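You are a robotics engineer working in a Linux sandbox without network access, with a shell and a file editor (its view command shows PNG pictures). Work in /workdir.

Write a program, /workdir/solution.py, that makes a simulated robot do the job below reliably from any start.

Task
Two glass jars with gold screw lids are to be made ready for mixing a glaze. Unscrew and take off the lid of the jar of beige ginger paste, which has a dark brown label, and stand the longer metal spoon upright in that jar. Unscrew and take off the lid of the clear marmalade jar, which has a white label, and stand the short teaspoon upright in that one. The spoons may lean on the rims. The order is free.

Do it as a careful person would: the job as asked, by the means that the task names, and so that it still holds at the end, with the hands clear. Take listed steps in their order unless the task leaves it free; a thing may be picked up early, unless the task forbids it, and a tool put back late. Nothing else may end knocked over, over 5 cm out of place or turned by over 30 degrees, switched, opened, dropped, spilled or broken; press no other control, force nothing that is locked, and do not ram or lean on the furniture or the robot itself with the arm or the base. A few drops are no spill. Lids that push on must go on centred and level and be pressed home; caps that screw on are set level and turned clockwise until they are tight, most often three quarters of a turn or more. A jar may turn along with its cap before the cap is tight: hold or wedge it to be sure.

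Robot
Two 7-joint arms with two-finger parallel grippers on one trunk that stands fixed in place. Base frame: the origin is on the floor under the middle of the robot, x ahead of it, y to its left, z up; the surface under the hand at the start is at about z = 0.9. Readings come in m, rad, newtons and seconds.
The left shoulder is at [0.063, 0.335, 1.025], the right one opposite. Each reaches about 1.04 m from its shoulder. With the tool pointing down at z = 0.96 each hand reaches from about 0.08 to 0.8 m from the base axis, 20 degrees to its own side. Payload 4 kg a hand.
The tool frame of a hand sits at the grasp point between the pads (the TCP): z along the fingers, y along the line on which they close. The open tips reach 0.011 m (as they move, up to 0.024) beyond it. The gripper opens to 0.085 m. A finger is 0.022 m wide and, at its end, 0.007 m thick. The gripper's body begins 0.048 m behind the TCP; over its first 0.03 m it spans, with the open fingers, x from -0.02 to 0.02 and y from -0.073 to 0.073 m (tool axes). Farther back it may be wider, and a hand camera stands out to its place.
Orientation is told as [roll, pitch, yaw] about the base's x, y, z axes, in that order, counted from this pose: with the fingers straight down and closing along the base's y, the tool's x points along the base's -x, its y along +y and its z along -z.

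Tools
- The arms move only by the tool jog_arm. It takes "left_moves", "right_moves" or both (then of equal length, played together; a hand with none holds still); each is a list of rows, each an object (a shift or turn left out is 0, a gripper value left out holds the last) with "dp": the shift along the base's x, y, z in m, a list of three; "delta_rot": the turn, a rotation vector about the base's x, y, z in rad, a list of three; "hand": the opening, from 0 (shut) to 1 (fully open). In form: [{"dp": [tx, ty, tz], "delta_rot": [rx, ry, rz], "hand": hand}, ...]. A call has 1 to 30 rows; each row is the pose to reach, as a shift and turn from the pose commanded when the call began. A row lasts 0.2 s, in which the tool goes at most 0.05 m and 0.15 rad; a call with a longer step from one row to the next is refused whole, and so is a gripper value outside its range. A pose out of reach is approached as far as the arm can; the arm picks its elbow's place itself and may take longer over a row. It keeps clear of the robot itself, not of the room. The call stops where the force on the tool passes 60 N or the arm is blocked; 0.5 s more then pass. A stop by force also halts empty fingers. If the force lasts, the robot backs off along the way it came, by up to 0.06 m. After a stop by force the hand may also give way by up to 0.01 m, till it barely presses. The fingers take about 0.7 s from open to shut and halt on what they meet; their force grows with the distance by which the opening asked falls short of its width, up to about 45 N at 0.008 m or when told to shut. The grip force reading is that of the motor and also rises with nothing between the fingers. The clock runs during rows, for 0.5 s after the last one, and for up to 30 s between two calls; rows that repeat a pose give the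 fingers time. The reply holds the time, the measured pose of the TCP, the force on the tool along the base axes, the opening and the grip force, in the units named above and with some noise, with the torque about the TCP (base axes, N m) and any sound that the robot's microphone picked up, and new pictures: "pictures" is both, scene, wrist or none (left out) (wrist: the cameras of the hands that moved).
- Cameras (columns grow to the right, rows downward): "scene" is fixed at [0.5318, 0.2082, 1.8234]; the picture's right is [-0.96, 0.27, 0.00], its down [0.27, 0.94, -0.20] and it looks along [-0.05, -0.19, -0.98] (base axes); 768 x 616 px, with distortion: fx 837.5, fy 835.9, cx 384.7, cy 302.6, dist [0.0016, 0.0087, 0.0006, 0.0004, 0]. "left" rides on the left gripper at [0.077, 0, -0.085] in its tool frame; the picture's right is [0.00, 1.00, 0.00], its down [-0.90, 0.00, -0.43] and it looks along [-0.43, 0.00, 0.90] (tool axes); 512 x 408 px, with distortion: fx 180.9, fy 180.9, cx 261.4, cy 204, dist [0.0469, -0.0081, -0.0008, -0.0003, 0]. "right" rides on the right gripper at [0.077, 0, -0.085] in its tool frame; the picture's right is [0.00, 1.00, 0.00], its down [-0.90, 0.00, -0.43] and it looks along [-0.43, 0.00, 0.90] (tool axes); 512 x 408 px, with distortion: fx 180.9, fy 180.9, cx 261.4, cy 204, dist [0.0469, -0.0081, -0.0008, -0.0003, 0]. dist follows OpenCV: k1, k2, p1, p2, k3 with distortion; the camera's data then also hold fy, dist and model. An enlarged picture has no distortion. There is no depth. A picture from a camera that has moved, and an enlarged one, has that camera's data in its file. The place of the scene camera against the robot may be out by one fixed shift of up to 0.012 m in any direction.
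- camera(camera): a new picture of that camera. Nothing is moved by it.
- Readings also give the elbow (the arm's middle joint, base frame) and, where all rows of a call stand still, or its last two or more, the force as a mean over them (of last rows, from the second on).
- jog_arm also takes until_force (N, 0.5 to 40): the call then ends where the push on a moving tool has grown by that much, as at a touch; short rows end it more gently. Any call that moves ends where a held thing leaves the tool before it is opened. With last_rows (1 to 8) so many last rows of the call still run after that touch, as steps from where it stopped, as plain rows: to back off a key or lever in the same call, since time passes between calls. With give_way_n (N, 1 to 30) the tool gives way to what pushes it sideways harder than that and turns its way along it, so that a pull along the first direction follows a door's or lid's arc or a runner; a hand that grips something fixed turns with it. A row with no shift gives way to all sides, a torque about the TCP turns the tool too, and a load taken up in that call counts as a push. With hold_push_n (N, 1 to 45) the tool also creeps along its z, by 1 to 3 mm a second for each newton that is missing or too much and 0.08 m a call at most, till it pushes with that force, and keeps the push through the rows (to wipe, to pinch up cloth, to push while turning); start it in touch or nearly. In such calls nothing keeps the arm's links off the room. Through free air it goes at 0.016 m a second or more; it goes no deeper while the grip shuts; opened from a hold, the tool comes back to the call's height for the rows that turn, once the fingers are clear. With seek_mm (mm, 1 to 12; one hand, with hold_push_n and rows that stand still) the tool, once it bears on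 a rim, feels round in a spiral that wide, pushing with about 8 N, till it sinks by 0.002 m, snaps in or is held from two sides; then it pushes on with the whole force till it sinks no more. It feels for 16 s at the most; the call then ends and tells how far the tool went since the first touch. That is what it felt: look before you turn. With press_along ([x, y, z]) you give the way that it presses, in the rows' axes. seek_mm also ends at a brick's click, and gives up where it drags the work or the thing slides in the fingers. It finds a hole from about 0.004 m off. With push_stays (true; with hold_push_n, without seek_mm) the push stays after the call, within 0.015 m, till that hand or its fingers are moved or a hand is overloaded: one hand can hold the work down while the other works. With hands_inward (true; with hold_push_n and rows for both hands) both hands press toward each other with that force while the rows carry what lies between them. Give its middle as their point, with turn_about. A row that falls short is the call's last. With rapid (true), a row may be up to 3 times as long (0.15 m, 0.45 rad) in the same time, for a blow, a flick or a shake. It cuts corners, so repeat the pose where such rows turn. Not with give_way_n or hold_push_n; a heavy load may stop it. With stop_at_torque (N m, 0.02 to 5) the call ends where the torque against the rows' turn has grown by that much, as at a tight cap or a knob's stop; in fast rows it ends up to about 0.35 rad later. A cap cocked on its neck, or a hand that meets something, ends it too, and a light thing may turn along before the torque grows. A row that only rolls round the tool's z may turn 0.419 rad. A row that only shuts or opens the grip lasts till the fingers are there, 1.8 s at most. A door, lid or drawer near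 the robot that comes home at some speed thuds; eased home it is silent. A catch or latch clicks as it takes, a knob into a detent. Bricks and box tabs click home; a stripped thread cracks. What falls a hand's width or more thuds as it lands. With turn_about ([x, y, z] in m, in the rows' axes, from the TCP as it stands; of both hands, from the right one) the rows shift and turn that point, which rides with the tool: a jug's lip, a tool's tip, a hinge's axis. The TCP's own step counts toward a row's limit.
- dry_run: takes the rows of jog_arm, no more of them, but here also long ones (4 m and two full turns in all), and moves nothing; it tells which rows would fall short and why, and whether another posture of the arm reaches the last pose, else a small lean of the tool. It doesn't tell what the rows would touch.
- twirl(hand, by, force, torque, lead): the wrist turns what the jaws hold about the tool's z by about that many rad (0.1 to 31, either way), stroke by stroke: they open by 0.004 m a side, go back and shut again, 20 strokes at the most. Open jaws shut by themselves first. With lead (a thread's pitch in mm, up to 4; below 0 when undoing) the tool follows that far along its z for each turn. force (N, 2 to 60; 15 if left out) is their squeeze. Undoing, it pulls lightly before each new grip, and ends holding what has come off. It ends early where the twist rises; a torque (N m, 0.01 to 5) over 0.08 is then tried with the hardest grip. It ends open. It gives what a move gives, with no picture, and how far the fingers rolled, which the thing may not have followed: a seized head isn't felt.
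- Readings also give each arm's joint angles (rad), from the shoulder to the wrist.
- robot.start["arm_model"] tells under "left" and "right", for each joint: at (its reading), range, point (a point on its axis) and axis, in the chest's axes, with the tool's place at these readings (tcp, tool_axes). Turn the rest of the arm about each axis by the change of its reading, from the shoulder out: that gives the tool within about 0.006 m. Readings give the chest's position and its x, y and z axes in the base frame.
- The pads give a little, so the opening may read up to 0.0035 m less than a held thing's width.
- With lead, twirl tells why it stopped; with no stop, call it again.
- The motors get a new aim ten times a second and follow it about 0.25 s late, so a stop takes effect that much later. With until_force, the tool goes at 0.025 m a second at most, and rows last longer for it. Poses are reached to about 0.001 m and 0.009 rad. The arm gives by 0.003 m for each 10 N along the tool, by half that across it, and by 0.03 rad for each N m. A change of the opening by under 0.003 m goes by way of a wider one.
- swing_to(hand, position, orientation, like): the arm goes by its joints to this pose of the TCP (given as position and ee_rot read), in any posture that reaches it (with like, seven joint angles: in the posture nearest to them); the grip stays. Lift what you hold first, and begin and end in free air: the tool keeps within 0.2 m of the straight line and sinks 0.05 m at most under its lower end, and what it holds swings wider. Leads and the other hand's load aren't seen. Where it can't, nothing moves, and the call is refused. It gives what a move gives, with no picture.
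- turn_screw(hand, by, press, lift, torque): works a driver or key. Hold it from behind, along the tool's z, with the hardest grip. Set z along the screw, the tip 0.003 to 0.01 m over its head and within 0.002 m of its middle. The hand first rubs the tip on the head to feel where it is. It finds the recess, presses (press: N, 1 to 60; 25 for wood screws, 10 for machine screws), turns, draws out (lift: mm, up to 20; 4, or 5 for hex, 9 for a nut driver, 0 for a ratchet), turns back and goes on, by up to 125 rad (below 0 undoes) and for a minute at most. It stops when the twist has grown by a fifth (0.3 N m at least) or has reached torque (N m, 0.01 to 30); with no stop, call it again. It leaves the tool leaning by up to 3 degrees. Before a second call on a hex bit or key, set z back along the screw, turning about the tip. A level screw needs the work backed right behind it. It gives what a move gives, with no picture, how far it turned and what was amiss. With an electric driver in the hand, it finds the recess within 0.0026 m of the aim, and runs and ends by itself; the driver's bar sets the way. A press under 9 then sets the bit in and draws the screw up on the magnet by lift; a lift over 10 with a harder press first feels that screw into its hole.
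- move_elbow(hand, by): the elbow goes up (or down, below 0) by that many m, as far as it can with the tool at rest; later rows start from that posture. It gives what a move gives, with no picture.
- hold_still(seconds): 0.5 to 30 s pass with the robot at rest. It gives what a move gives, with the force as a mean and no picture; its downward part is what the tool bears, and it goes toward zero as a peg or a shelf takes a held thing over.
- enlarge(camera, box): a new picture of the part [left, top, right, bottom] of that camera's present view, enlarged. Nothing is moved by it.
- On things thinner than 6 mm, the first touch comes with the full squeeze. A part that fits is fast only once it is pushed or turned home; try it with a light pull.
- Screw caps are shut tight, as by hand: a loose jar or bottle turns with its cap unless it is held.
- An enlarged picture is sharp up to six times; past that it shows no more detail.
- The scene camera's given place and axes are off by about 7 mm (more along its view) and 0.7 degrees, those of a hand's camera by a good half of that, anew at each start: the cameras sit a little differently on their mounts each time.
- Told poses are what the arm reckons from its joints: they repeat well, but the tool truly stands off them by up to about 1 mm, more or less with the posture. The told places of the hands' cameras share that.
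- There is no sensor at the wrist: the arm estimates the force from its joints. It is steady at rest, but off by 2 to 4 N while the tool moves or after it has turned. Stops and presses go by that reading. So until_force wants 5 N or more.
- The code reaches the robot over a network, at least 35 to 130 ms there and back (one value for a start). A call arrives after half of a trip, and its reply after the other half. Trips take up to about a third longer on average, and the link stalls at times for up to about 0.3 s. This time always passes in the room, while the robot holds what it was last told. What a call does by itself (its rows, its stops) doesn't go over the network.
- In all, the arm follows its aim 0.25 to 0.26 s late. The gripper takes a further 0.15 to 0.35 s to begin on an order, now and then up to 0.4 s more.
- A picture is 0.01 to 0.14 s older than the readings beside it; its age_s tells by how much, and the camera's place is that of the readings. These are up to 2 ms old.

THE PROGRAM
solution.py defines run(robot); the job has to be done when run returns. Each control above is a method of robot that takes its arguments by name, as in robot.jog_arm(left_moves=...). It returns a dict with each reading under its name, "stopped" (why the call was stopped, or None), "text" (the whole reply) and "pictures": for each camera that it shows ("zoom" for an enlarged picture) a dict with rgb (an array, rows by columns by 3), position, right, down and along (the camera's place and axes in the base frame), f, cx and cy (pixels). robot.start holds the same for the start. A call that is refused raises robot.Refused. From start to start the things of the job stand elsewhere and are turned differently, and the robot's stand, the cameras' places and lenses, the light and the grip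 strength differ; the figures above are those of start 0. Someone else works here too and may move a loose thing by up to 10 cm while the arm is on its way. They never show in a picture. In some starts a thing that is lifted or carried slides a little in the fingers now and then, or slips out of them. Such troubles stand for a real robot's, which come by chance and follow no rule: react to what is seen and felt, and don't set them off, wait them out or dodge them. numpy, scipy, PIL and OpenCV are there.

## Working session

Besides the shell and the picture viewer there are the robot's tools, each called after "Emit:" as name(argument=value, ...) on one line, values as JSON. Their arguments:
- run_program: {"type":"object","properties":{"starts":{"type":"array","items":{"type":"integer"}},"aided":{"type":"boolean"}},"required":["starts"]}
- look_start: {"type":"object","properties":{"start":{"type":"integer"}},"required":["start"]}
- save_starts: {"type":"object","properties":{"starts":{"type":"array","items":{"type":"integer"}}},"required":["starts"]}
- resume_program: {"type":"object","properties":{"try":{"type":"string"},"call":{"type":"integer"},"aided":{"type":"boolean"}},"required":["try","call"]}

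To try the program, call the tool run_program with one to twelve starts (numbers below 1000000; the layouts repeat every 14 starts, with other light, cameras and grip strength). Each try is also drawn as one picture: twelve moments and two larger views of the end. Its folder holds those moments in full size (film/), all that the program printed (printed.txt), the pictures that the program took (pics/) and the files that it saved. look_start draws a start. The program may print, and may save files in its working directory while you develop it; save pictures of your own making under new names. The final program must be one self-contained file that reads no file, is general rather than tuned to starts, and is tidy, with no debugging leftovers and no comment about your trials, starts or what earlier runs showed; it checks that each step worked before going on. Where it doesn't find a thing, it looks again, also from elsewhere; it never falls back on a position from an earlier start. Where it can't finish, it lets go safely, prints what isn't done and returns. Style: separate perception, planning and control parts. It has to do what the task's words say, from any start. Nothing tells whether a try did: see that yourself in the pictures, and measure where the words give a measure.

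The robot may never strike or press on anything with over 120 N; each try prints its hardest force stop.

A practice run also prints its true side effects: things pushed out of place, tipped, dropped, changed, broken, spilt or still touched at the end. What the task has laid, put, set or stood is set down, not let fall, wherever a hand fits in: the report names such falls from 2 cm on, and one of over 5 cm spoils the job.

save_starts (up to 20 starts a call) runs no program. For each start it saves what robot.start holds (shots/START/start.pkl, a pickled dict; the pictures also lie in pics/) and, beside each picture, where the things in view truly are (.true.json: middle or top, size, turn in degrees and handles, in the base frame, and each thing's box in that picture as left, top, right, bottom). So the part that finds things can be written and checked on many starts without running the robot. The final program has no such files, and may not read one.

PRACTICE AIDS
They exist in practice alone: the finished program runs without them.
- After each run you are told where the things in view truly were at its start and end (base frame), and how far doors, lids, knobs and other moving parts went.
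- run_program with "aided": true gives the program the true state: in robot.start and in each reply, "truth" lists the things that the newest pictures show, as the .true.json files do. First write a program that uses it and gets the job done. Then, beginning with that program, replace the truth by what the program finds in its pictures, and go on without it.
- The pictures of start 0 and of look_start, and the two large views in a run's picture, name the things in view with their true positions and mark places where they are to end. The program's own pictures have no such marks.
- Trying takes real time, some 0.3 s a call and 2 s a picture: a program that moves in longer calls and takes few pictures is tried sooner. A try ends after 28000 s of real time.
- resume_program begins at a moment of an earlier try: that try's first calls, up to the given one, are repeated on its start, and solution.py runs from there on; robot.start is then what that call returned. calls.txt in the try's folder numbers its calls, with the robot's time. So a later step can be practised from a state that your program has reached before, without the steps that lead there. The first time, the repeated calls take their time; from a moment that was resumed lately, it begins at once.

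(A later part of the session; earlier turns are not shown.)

Emit:
run_program(starts=[10,3,4,8,9,12,13], aided=true)

```text
start 10: the program ran to its end; ended at 910 s after 506 calls; force stops 0; side effects: none; picture: runs/021_start10/film.png
truly, at the start (base frame, m): ginger paste jar middle [0.809, 0.107, 0.962], turned -152.0 degrees; spoon middle [0.665, 0.225, 0.909], turned 78.0 degrees; ginger jar top [0.809, 0.107, 0.905], turned -152.0 degrees; orange marmalade jar middle [0.421, -0.122, 0.951], turned -1.0 degrees; teaspoon middle [0.583, -0.048, 0.907], turned 4.0 degrees; jam jar top [0.421, -0.122, 0.904], turned -1.0 degrees; lid middle [0.421, -0.122, 0.999], turned -1.0 degrees; batter tub lid middle [0.523, -0.385, 1.105], turned -90.0 degrees; yellow citrus reamer middle [0.624, -0.187, 1.03], turned -90.0 degrees; batter tub middle [0.523, -0.385, 1.003], turned -90.0 degrees; juicer cup middle [0.616, -0.187, 0.961], turned -90.0 degrees
truly, at the end (base frame, m): ginger paste jar middle [0.794, 0.098, 0.962], turned -151.0 degrees; spoon middle [0.777, 0.106, 0.998], turned -13.0 degrees; ginger jar top [0.794, 0.098, 0.905], turned -151.0 degrees; orange marmalade jar middle [0.422, -0.122, 0.951], turned 0.0 degrees; teaspoon middle [0.412, -0.112, 0.972], turned -1.0 degrees; batter tub lid middle [0.523, -0.385, 1.105], turned -90.0 degrees; batter tub middle [0.523, -0.385, 1.003], turned -90.0 degrees; yellow citrus reamer middle [0.624, -0.187, 1.03], turned -90.0 degrees; spare tub lid middle [0.677, -0.559, 1.107], turned -90.0 degrees; juicer cup middle [0.616, -0.187, 0.961], turned -90.0 degrees; lid middle [0.481, 0.089, 0.907], turned -2.0 degrees; gold jar lid middle [0.641, 0.272, 0.906], turned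 -2.0 degrees
truly, parts that move: hand soap pump slides from 0 (shut) to 12 (open) mm: -0 at the start, -0 to -0 on the way, -0 at the end; front lid clip turns from 0 (shut) to 110 (open) degrees: 0 at the start, 0 to 0 on the way, 0 at the end; left lid clip turns from 0 (shut) to 110 (open) degrees: 0 at the start, 0 to 0 on the way, 0 at the end
the marmalade jar is open
the teaspoon stands in the marmalade jar
the ginger paste jar is open
the long spoon stands in the ginger paste jar
both jars are ready

start 3: the program ran to its end; ended at 1003 s after 562 calls; force stops 0; side effects: none; picture: runs/021_start3/film.png
truly, at the start (base frame, m): ginger paste jar middle [0.694, -0.103, 0.962], turned -70.0 degrees; spoon middle [0.712, 0.122, 0.909], turned 81.0 degrees; ginger jar top [0.694, -0.103, 0.905], turned -70.0 degrees; orange marmalade jar middle [0.329, -0.215, 0.951], turned 83.0 degrees; teaspoon middle [0.563, -0.004, 0.907], turned -16.0 degrees; jam jar top [0.329, -0.215, 0.904], turned 83.0 degrees; batter tub lid middle [0.473, -0.385, 1.105], turned -90.0 degrees; lid middle [0.329, -0.215, 0.999], turned 83.0 degrees; batter tub middle [0.473, -0.385, 1.003], turned -90.0 degrees; yellow citrus reamer middle [0.574, -0.187, 1.03], turned -90.0 degrees; juicer cup middle [0.566, -0.186, 0.961], turned -90.0 degrees; gold jar lid middle [0.694, -0.103, 1.022], turned -70.0 degrees; steel milk jug middle [0.669, -0.236, 0.947], turned -150.0 degrees; hand soap pump middle [0.725, -0.036, 1.091], slid to -0.0 (shut 0.0, open 0.012); spare tub lid middle [0.627, -0.559, 1.107], turned -90.0 degrees; spare tub middle [0.627, -0.562, 1.004], turned -90.0 degrees
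truly, at the end (base frame, m): ginger paste jar middle [0.683, -0.091, 0.962], turned -69.0 degrees; spoon middle [0.691, -0.107, 0.996], turned 121.0 degrees; orange marmalade jar middle [0.33, -0.216, 0.951], turned 83.0 degrees; teaspoon middle [0.332, -0.23, 0.973], turned 114.0 degrees; jam jar top [0.33, -0.216, 0.904], turned 83.0 degrees; batter tub lid middle [0.473, -0.385, 1.105], turned -90.0 degrees; batter tub middle [0.473, -0.385, 1.003], turned -90.0 degrees; yellow citrus reamer middle [0.574, -0.187, 1.03], turned -90.0 degrees; spare tub lid middle [0.627, -0.559, 1.107], turned -90.0 degrees; juicer cup middle [0.566, -0.186, 0.961], turned -90.0 degrees; spare tub middle [0.627, -0.562, 1.004], turned -90.0 degrees; lid middle [0.421, -0.092, 0.907], turned 78.0 degrees; gold jar lid middle [0.461, 0.107, 0.906], turned 111.0 degrees
truly, parts that move: hand soap pump slides from 0 (shut) to 12 (open) mm: -0 at the start, -0 to -0 on the way, -0 at the end; left lid clip turns from 0 (shut) to 110 (open) degrees: 0 at the start, 0 to 0 on the way, 0 at the end; front lid clip turns from 0 (shut) to 110 (open) degrees: 0 at the start, 0 to 0 on the way, 0 at the end; right wall cupboard door turns from 0 (shut) to 108 (open) degrees: 0 at the start, 0 to 0 on the way, 0 at the end; cupboard light switch turns from -26 (shut) to 26 (open) degrees: 26 at the start, 26 to 26 on the way, 26 at the end; back lid clip turns from 0 (shut) to 110 (open) degrees: 0 at the start, 0 to 0 on the way, 0 at the end; right lid clip turns from 0 (shut) to 110 (open) degrees: 0 at the start, 0 to 0 on the way, 0 at the end
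setback: the right hand fell short: stopped in row 2 (right hand): the force on the tool changed by as much as was asked; the commanded pose now lies on the row's line, as far along as the tool got
the marmalade jar is open
the teaspoon stands in the marmalade jar
the ginger paste jar is open
setback: the long spoon slipped out of the left hand
the long spoon stands in the ginger paste jar
both jars are ready

start 4: the program ran to its end; ended at 677 s after 387 calls; force stops 0; side effects: none; picture: runs/021_start4/film.png
truly, at the start (base frame, m): ginger paste jar middle [0.644, -0.153, 0.962], turned -70.0 degrees; spoon middle [0.486, 0.121, 0.909], turned 98.0 degrees; ginger jar top [0.644, -0.153, 0.905], turned -70.0 degrees; orange marmalade jar middle [0.393, -0.177, 0.951], turned -85.0 degrees; teaspoon middle [0.443, -0.071, 0.907], turned 23.0 degrees; jam jar top [0.393, -0.177, 0.904], turned -85.0 degrees; lid middle [0.393, -0.177, 0.999], turned -85.0 degrees; batter tub lid middle [0.423, -0.435, 1.105], turned -90.0 degrees; yellow citrus reamer middle [0.524, -0.237, 1.03], turned -90.0 degrees; juicer cup middle [0.516, -0.236, 0.961], turned -90.0 degrees; batter tub middle [0.423, -0.435, 1.003], turned -90.0 degrees; hand soap pump middle [0.675, -0.086, 1.091], slid to -0.0 (shut 0.0, open 0.012); gold jar lid middle [0.644, -0.153, 1.022], turned -70.0 degrees; hand soap bottle middle [0.683, -0.09, 0.986], turned -65.0 degrees; steel milk jug middle [0.619, -0.286, 0.947], turned -150.0 degrees; front lid clip middle [0.738, -0.166, 1.1], turned to 0.0 degrees (shut 0.0, open 110.0)
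truly, at the end (base frame, m): ginger paste jar middle [0.627, -0.145, 0.962], turned -70.0 degrees; spoon middle [0.627, -0.161, 0.997], turned 88.0 degrees; ginger jar top [0.627, -0.145, 0.905], turned -70.0 degrees; orange marmalade jar middle [0.377, -0.184, 0.951], turned -86.0 degrees; teaspoon middle [0.383, -0.199, 0.973], turned 132.0 degrees; batter tub lid middle [0.423, -0.435, 1.105], turned -90.0 degrees; batter tub middle [0.423, -0.435, 1.003], turned -90.0 degrees; yellow citrus reamer middle [0.524, -0.237, 1.03], turned -90.0 degrees; juicer cup middle [0.516, -0.236, 0.961], turned -90.0 degrees; spare tub lid middle [0.577, -0.609, 1.107], turned -90.0 degrees; gold jar lid middle [0.383, 0.169, 0.906], turned 156.0 degrees; steel milk jug middle [0.619, -0.286, 0.947], turned -150.0 degrees; spare tub middle [0.577, -0.612, 1.004], turned -90.0 degrees; hand soap pump middle [0.675, -0.086, 1.091], slid to -0.0 (shut 0.0, open 0.012); plastic measuring beaker middle [0.791, -0.352, 1.164], turned 81.0 degrees
truly, parts that move: hand soap pump slides from 0 (shut) to 12 (open) mm: -0 at the start, -0 to -0 on the way, -0 at the end; front lid clip turns from 0 (shut) to 110 (open) degrees: 0 at the start, 0 to 0 on the way, 0 at the end; left lid clip turns from 0 (shut) to 110 (open) degrees: 0 at the start, 0 to 0 on the way, 0 at the end; right wall cupboard door turns from 0 (shut) to 108 (open) degrees: 0 at the start, 0 to 0 on the way, 0 at the end; right lid clip turns from 0 (shut) to 110 (open) degrees: 0 at the start, 0 to 0 on the way, 0 at the end; back lid clip turns from 0 (shut) to 110 (open) degrees: 0 at the start, 0 to 0 on the way, 0 at the end
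the marmalade jar is open
the teaspoon stands in the marmalade jar
the ginger paste jar is open
the long spoon stands in the ginger paste jar
both jars are ready

start 8: the program ran to its end; ended at 680 s after 412 calls; force stops 0; side effects: none; picture: runs/021_start8/film.png
truly, at the start (base frame, m): ginger paste jar middle [0.661, -0.023, 0.962], turned -16.0 degrees; spoon middle [0.56, 0.195, 0.909], turned -86.0 degrees; ginger jar top [0.661, -0.023, 0.905], turned -16.0 degrees; orange marmalade jar middle [0.381, -0.188, 0.951], turned 106.0 degrees; teaspoon middle [0.681, 0.144, 0.907], turned -75.0 degrees; jam jar top [0.381, -0.188, 0.904], turned 106.0 degrees; lid middle [0.381, -0.188, 0.999], turned 106.0 degrees; batter tub lid middle [0.523, -0.385, 1.105], turned -90.0 degrees; batter tub middle [0.523, -0.385, 1.003], turned -90.0 degrees; yellow citrus reamer middle [0.624, -0.187, 1.03], turned -90.0 degrees; juicer cup middle [0.616, -0.186, 0.961], turned -90.0 degrees; gold jar lid middle [0.661, -0.023, 1.022], turned -16.0 degrees; steel milk jug middle [0.719, -0.236, 0.947], turned -150.0 degrees; hand soap pump middle [0.775, -0.036, 1.091], slid to -0.0 (shut 0.0, open 0.012); spare tub lid middle [0.677, -0.559, 1.107], turned -90.0 degrees; front lid clip middle [0.838, -0.116, 1.1], turned to 0.0 degrees (shut 0.0, open 110.0)
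truly, at the end (base frame, m): ginger paste jar middle [0.661, -0.022, 0.962], turned -15.0 degrees; spoon middle [0.667, -0.041, 0.997], turned 116.0 degrees; ginger jar top [0.661, -0.022, 0.905], turned -15.0 degrees; orange marmalade jar middle [0.381, -0.188, 0.951], turned 106.0 degrees; teaspoon middle [0.371, -0.18, 0.973], turned 0.0 degrees; batter tub lid middle [0.523, -0.385, 1.105], turned -90.0 degrees; batter tub middle [0.523, -0.385, 1.003], turned -90.0 degrees; yellow citrus reamer middle [0.624, -0.187, 1.03], turned -90.0 degrees; spare tub lid middle [0.677, -0.559, 1.107], turned -90.0 degrees; juicer cup middle [0.616, -0.186, 0.961], turned -90.0 degrees
truly, parts that move: hand soap pump slides from 0 (shut) to 12 (open) mm: -0 at the start, -0 to -0 on the way, -0 at the end; front lid clip turns from 0 (shut) to 110 (open) degrees: 0 at the start, 0 to 0 on the way, 0 at the end; left lid clip turns from 0 (shut) to 110 (open) degrees: 0 at the start, 0 to 0 on the way, 0 at the end; right lid clip turns from 0 (shut) to 110 (open) degrees: 0 at the start, 0 to 0 on the way, 0 at the end
the marmalade jar is open
setback: the teaspoon is not to be seen where it lay
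the teaspoon stands in the marmalade jar
the ginger paste jar is open
the long spoon stands in the ginger paste jar
both jars are ready

start 9: the program ran to its end; ended at 735 s after 413 calls; force stops 0; side effects: none; picture: runs/021_start9/film.png
truly, at the start (base frame, m): ginger paste jar middle [0.624, -0.104, 0.962], turned 114.0 degrees; spoon middle [0.412, 0.002, 0.909], turned -179.0 degrees; ginger jar top [0.624, -0.104, 0.905], turned 114.0 degrees; orange marmalade jar middle [0.419, -0.099, 0.951], turned 69.0 degrees; teaspoon middle [0.329, 0.137, 0.907], turned -64.0 degrees; lid middle [0.419, -0.099, 0.999], turned 69.0 degrees; batter tub lid middle [0.473, -0.435, 1.105], turned -90.0 degrees; yellow citrus reamer middle [0.574, -0.237, 1.03], turned -90.0 degrees; juicer cup middle [0.566, -0.237, 0.961], turned -90.0 degrees; batter tub middle [0.473, -0.435, 1.003], turned -90.0 degrees; gold jar lid middle [0.624, -0.104, 1.022], turned 114.0 degrees; steel milk jug middle [0.669, -0.286, 0.947], turned -150.0 degrees; hand soap pump middle [0.725, -0.086, 1.091], slid to -0.0 (shut 0.0, open 0.012); front lid clip middle [0.788, -0.166, 1.1], turned to 0.0 degrees (shut 0.0, open 110.0); hand soap bottle middle [0.733, -0.09, 0.986], turned -65.0 degrees; spare tub lid middle [0.627, -0.609, 1.107], turned -90.0 degrees
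truly, at the end (base frame, m): ginger paste jar middle [0.623, -0.106, 0.962], turned 113.0 degrees; spoon middle [0.625, -0.123, 0.996], turned 90.0 degrees; ginger jar top [0.623, -0.106, 0.905], turned 113.0 degrees; orange marmalade jar middle [0.417, -0.098, 0.951], turned 68.0 degrees; teaspoon middle [0.423, -0.112, 0.973], turned 131.0 degrees; jam jar top [0.417, -0.098, 0.904], turned 68.0 degrees; batter tub lid middle [0.473, -0.435, 1.105], turned -90.0 degrees; batter tub middle [0.473, -0.435, 1.003], turned -90.0 degrees; yellow citrus reamer middle [0.574, -0.237, 1.03], turned -90.0 degrees; juicer cup middle [0.566, -0.237, 0.961], turned -90.0 degrees; spare tub lid middle [0.627, -0.609, 1.107], turned -90.0 degrees; lid middle [0.499, 0.09, 0.907], turned -22.0 degrees
truly, parts that move: hand soap pump slides from 0 (shut) to 12 (open) mm: -0 at the start, -0 to -0 on the way, -0 at the end; front lid clip turns from 0 (shut) to 110 (open) degrees: 0 at the start, 0 to 0 on the way, 0 at the end; left lid clip turns from 0 (shut) to 110 (open) degrees: 0 at the start, 0 to 0 on the way, 0 at the end; right wall cupboard door turns from 0 (shut) to 108 (open) degrees: 0 at the start, 0 to 0 on the way, 0 at the end; cupboard light switch turns from -26 (shut) to 26 (open) degrees: 26 at the start, 26 to 26 on the way, 26 at the end; right lid clip turns from 0 (shut) to 110 (open) degrees: 0 at the start, 0 to 0 on the way, 0 at the end; back lid clip turns from 0 (shut) to 110 (open) degrees: 0 at the start, 0 to 0 on the way, 0 at the end
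the marmalade jar is open
setback: the teaspoon slipped out of the left hand
the teaspoon stands in the marmalade jar
the ginger paste jar is open
the long spoon stands in the ginger paste jar
both jars are ready

start 12: the program ran to its end; ended at 682 s after 397 calls; force stops 0; side effects: none; picture: runs/021_start12/film.png
truly, at the start (base frame, m): ginger paste jar middle [0.653, 0.048, 0.962], turned 39.0 degrees; spoon middle [0.431, 0.231, 0.909], turned 156.0 degrees; orange marmalade jar middle [0.535, -0.02, 0.951], turned -61.0 degrees; teaspoon middle [0.321, -0.031, 0.907], turned 97.0 degrees; jam jar top [0.535, -0.02, 0.904], turned -61.0 degrees; lid middle [0.535, -0.02, 0.999], turned -61.0 degrees; yellow citrus reamer middle [0.574, -0.237, 1.03], turned -90.0 degrees; batter tub lid middle [0.473, -0.435, 1.105], turned -90.0 degrees; juicer cup middle [0.566, -0.237, 0.961], turned -90.0 degrees; gold jar lid middle [0.653, 0.048, 1.022], turned 39.0 degrees; batter tub middle [0.473, -0.435, 1.003], turned -90.0 degrees; hand soap pump middle [0.725, -0.086, 1.091], slid to -0.0 (shut 0.0, open 0.012); steel milk jug middle [0.669, -0.286, 0.947], turned -150.0 degrees; hand soap bottle middle [0.733, -0.09, 0.986], turned -65.0 degrees
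truly, at the end (base frame, m): ginger paste jar middle [0.651, 0.049, 0.962], turned 39.0 degrees; spoon middle [0.641, 0.062, 0.995], turned -95.0 degrees; ginger jar top [0.651, 0.049, 0.905], turned 39.0 degrees; orange marmalade jar middle [0.535, -0.02, 0.951], turned -61.0 degrees; teaspoon middle [0.525, -0.027, 0.97], turned 57.0 degrees; jam jar top [0.535, -0.02, 0.904], turned -61.0 degrees; batter tub lid middle [0.473, -0.435, 1.105], turned -90.0 degrees; batter tub middle [0.473, -0.435, 1.003], turned -90.0 degrees; yellow citrus reamer middle [0.574, -0.237, 1.03], turned -90.0 degrees; juicer cup middle [0.566, -0.237, 0.961], turned -90.0 degrees; spare tub lid middle [0.627, -0.609, 1.107], turned -90.0 degrees; gold jar lid middle [0.623, 0.228, 0.906], turned 106.0 degrees
truly, parts that move: hand soap pump slides from 0 (shut) to 12 (open) mm: -0 at the start, -0 to -0 on the way, -0 at the end; front lid clip turns from 0 (shut) to 110 (open) degrees: 0 at the start, 0 to 0 on the way, 0 at the end; left lid clip turns from 0 (shut) to 110 (open) degrees: 0 at the start, 0 to 0 on the way, 0 at the end; right lid clip turns from 0 (shut) to 110 (open) degrees: 0 at the start, 0 to 0 on the way, 0 at the end; right wall cupboard door turns from 0 (shut) to 108 (open) degrees: 0 at the start, 0 to 0 on the way, 0 at the end; back lid clip turns from 0 (shut) to 110 (open) degrees: 0 at the start, 0 to 0 on the way, 0 at the end
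the marmalade jar is open
the teaspoon stands in the marmalade jar
setback: the lid slipped out of the right hand
the long spoon stands in the ginger paste jar
both jars are ready

start 13: the program ran to its end; ended at 694 s after 411 calls; force stops 0; side effects: none; picture: runs/021_start13/film.png
truly, at the start (base frame, m): ginger paste jar middle [0.669, -0.018, 0.962], turned -154.0 degrees; spoon middle [0.507, 0.151, 0.909], turned -22.0 degrees; ginger jar top [0.669, -0.018, 0.905], turned -154.0 degrees; orange marmalade jar middle [0.396, -0.213, 0.951], turned -81.0 degrees; teaspoon middle [0.45, 0.007, 0.907], turned -52.0 degrees; jam jar top [0.396, -0.213, 0.904], turned -81.0 degrees; lid middle [0.396, -0.213, 0.999], turned -82.0 degrees; batter tub lid middle [0.523, -0.385, 1.105], turned -90.0 degrees; batter tub middle [0.523, -0.385, 1.003], turned -90.0 degrees; yellow citrus reamer middle [0.624, -0.187, 1.03], turned -90.0 degrees; juicer cup middle [0.616, -0.186, 0.961], turned -90.0 degrees; gold jar lid middle [0.669, -0.018, 1.022], turned -154.0 degrees; steel milk jug middle [0.719, -0.236, 0.947], turned -150.0 degrees; hand soap pump middle [0.775, -0.036, 1.091], slid to -0.0 (shut 0.0, open 0.012); spare tub lid middle [0.677, -0.559, 1.107], turned -90.0 degrees; spare tub middle [0.677, -0.562, 1.004], turned -90.0 degrees
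truly, at the end (base frame, m): ginger paste jar middle [0.669, -0.021, 0.962], turned -154.0 degrees; spoon middle [0.675, -0.039, 0.997], turned 108.0 degrees; ginger jar top [0.669, -0.021, 0.905], turned -154.0 degrees; orange marmalade jar middle [0.398, -0.215, 0.951], turned -80.0 degrees; teaspoon middle [0.389, -0.202, 0.973], turned 5.0 degrees; jam jar top [0.398, -0.215, 0.904], turned -80.0 degrees; batter tub lid middle [0.523, -0.385, 1.105], turned -90.0 degrees; batter tub middle [0.523, -0.385, 1.003], turned -90.0 degrees; yellow citrus reamer middle [0.624, -0.187, 1.03], turned -90.0 degrees; spare tub lid middle [0.677, -0.559, 1.107], turned -90.0 degrees; lid middle [0.461, -0.129, 0.907], turned 101.0 degrees; juicer cup middle [0.616, -0.186, 0.961], turned -90.0 degrees
truly, parts that move: hand soap pump slides from 0 (shut) to 12 (open) mm: -0 at the start, -0 to -0 on the way, -0 at the end; front lid clip turns from 0 (shut) to 110 (open) degrees: 0 at the start, 0 to 0 on the way, 0 at the end; left lid clip turns from 0 (shut) to 110 (open) degrees: 0 at the start, 0 to 0 on the way, 0 at the end; right lid clip turns from 0 (shut) to 110 (open) degrees: 0 at the start, 0 to 0 on the way, 0 at the end
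the marmalade jar is open
setback: the right hand fell short: stopped in row 1 (left hand): the held thing left the tool; the commanded pose is now the measured one
the teaspoon stands in the marmalade jar
the ginger paste jar is open
the long spoon stands in the ginger paste jar
both jars are ready
```

View /workdir/runs/021_start3/film.png

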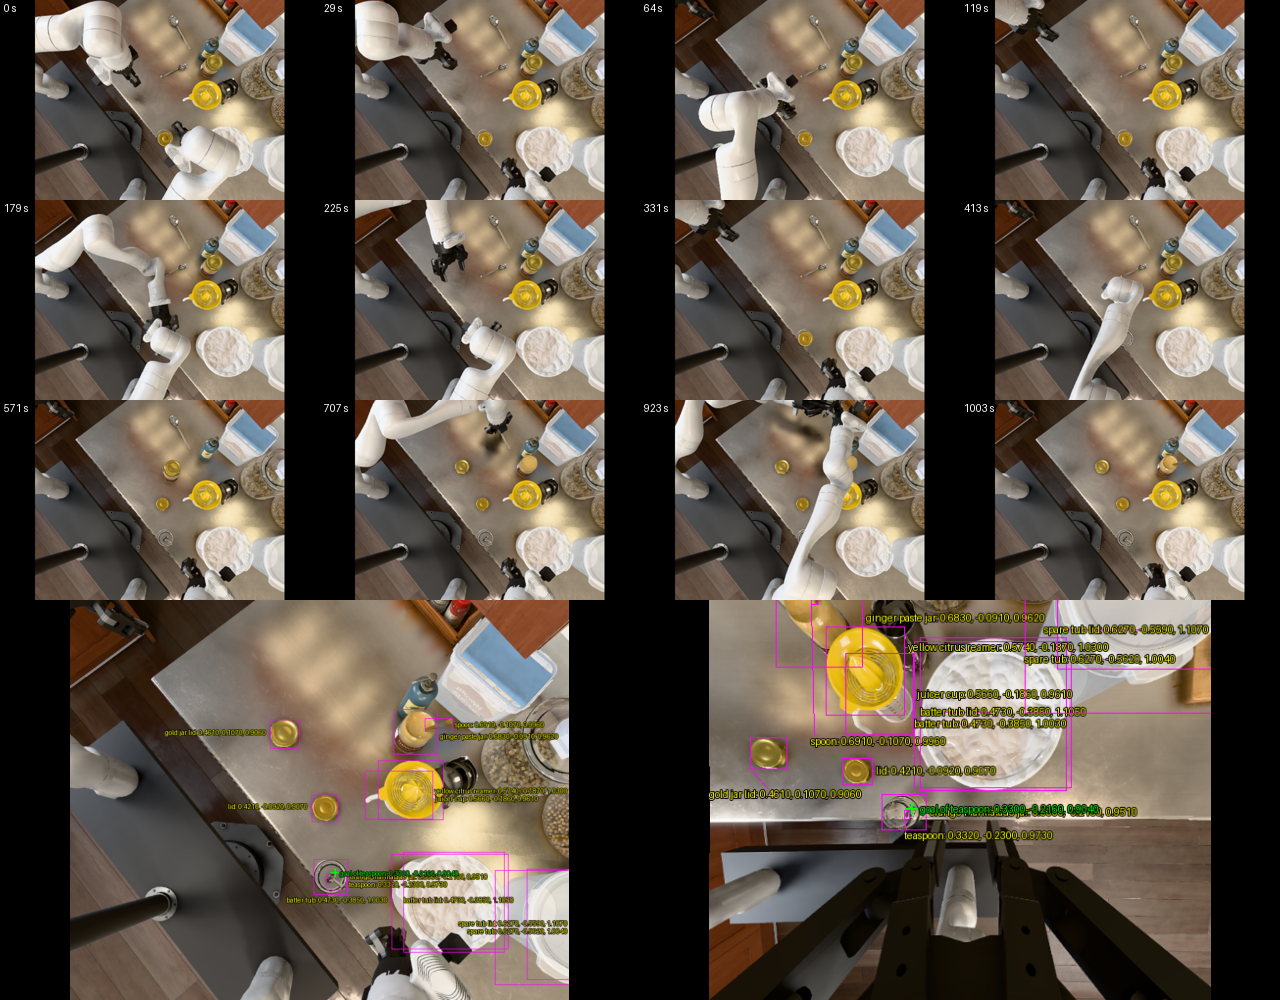

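```bash
cd /workdir && cp solution.py dev/good_021_debug.py
for s in 3 12 13 9; do echo == $s; grep -B4 -A3 -E "SETBACK (the|there is no f)" runs/021_start$s/log.txt | cut -c1-140; done; grep -h SOUND runs/021_*/log.txt | head
```

```text
== 3
172s #96 shut right 0.0612 F [ 0.3 -4.1  0. ]
188s #106 shut right 0.0604 F [-0.2 -3.5  1.2]
203s #116 shut right 0.0608 F [ 0.4 -3.7  3.6]
212s #121 STOP right jog_arm stopped in row 2 (right hand): the force on the tool changed by as much as was asked; the 
212s #121 SETBACK the right hand fell short: stopped in row 2 (right hand): the force on the tool changed by as much as was asked; the comma
212s #121 > clear_hands 
234s #128 > survey rss 533
299s #190 find marm closed 26 1.75 err [-0.6 -1.6]
--
498s #282 spoon teas^ held 1 unmoved 0.70 score 0.70 turn 0.6 err [1. 3. 2.] -> [3. 3. 2.]
511s #286 > begin left [ 0.419 -0.063  1.029] dir 60 tilt 65 cost 1.7
526s #300 handle True 25486 ([0.332, -0.23, 0.973], 81, [0.902, 1.043])
526s #300 > open 
526s #300 SETBACK there is no room to open the ginger paste jar
526s #300 > carry 
540s #301 > begin right [ 0.673 -0.114  1.064] dir -150 tilt 22 cost 0.8
546s #305 jar ging closed 1 score 1.20 shift [-1.3 -0.8] err [0.6 0.9]
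--
707s #385 spoon long^ lying 1  score 0.77 turn 0.1 err [ 1.  0. -0.] -> [ 1.  1. -0.]
711s #387 shut left 0.0072 F [ 0.1 -0.8 -0.3]
712s #388 > hand_over 
712s #388 > begin left [0.691 0.14  1.075] dir 133 tilt 70 cost 1.9
723s #391 SETBACK the long spoon slipped out of the left hand
723s #391 > clear_hands 
733s #396 > survey rss 594
798s #459 find ging open 26 1.37 err [1.1 1.2]
== 12
174s #108 shut right 0.0607 F [ 1.  -0.1  2.3]
188s #118 shut right 0.0607 F [-0.6  0.9 -0.4]
203s #128 shut right 0.0605 F [ 0.3 -0.9  0.8]
217s #138 shut right 0.0607 F [-1.   1.1  0.2]
229s #145 SETBACK there is no free route for the left arm
229s #145 > put_down 
229s #145 > begin right [0.42  0.05  0.969] dir -180 tilt 0 cost 1.6
248s #151 SETBACK there is no free route for the left arm
272s #157 > pick 
277s #158 > begin right [ 0.321 -0.027  1.016] dir -180 tilt 0 cost 0.3
282s #162 spoon teas^ lying 1  score 0.81 turn 0.2 err [ 0.  1. -0.] -> [ 2.  1. -0.]
--
432s #247 shut right 0.0689 F [ 0.7 -2.7 -0.8]
451s #256 > put_down 
451s #256 > begin right [0.66 0.23 0.97] dir -150 tilt 45 cost 1.7
459s #258 STOP right swing_to stopped (right hand): the held thing left the tool; the commanded pose is now the measured
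459s #258 SETBACK the lid slipped out of the right hand
459s #258 > clear_hands 
468s #262 > survey rss 535
524s #324 find ging open 26 1.21 err [1.5 2.4]
== 13
268s #152 > hand_over 
268s #152 > begin left [0.48  0.024 1.015] dir 90 tilt 70 cost 1.8
279s #157 > begin right [ 0.453 -0.044  1.13 ] dir -137 tilt 28 cost 0.7
283s #159 STOP right jog_arm stopped in row 1 (left hand): the held thing left the tool; the commanded pose is now the 
283s #159 SETBACK the right hand fell short: stopped in row 1 (left hand): the held thing left the tool; the commanded pose is now the measu
283s #159 > clear_hands 
283s #159 SETBACK the teaspoon slipped out of the left hand
292s #163 > survey rss 545
351s #227 find marm open 26 1.23 err [-0.7 -0.9]
351s #227 find ging closed 26 1.50 err [-0.1 -1. ]
== 9
265s #148 shut left 0.0065 F [-0.2 -1.6 -1. ]
267s #149 > hand_over 
267s #149 > begin left [0.435 0.238 1.021] dir 120 tilt 40 cost 2.2
278s #151 STOP left swing_to stopped (left hand): the held thing left the tool; the commanded pose is now the measured 
278s #151 SETBACK the teaspoon slipped out of the left hand
278s #151 > clear_hands 
285s #154 > survey rss 518
346s #217 find marm open 26 1.26 err [-0.2  2.2]
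```

```bash
cd /workdir && wc -l dev/src/*.py && cat dev/build.sh && ls runs | tail -20
```

```text
  126 dev/src/00_head.py
  114 dev/src/05_things.py
  167 dev/src/10_perception.py
   68 dev/src/11_stereo.py
  145 dev/src/12_search.py
   96 dev/src/14_scene.py
   85 dev/src/20_arm.py
  134 dev/src/22_planner.py
  232 dev/src/24_plans.py
  148 dev/src/30_hand.py
   77 dev/src/32_body.py
  147 dev/src/40_looking.py
  214 dev/src/42_job.py
 1753 total
#!/bin/bash
# build.sh            -> final program;   build.sh exp/foo.py -> library parts + experiment
cd /workdir/dev
if [ -z "$1" ]; then cat src/*.py > ../solution.py; else cat src/*.py "$1" > ../solution.py; fi
cat src/*.py > sol.py
python3 -m py_compile ../solution.py && wc -l ../solution.py
014_start0
015_start0
015_start1
016_start1
017_start1
018_start10
018_start11
018_start2
018_start5
018_start6
018_start7
019_start11
020_start10
021_start10
021_start12
021_start13
021_start3
021_start4
021_start8
021_start9
```

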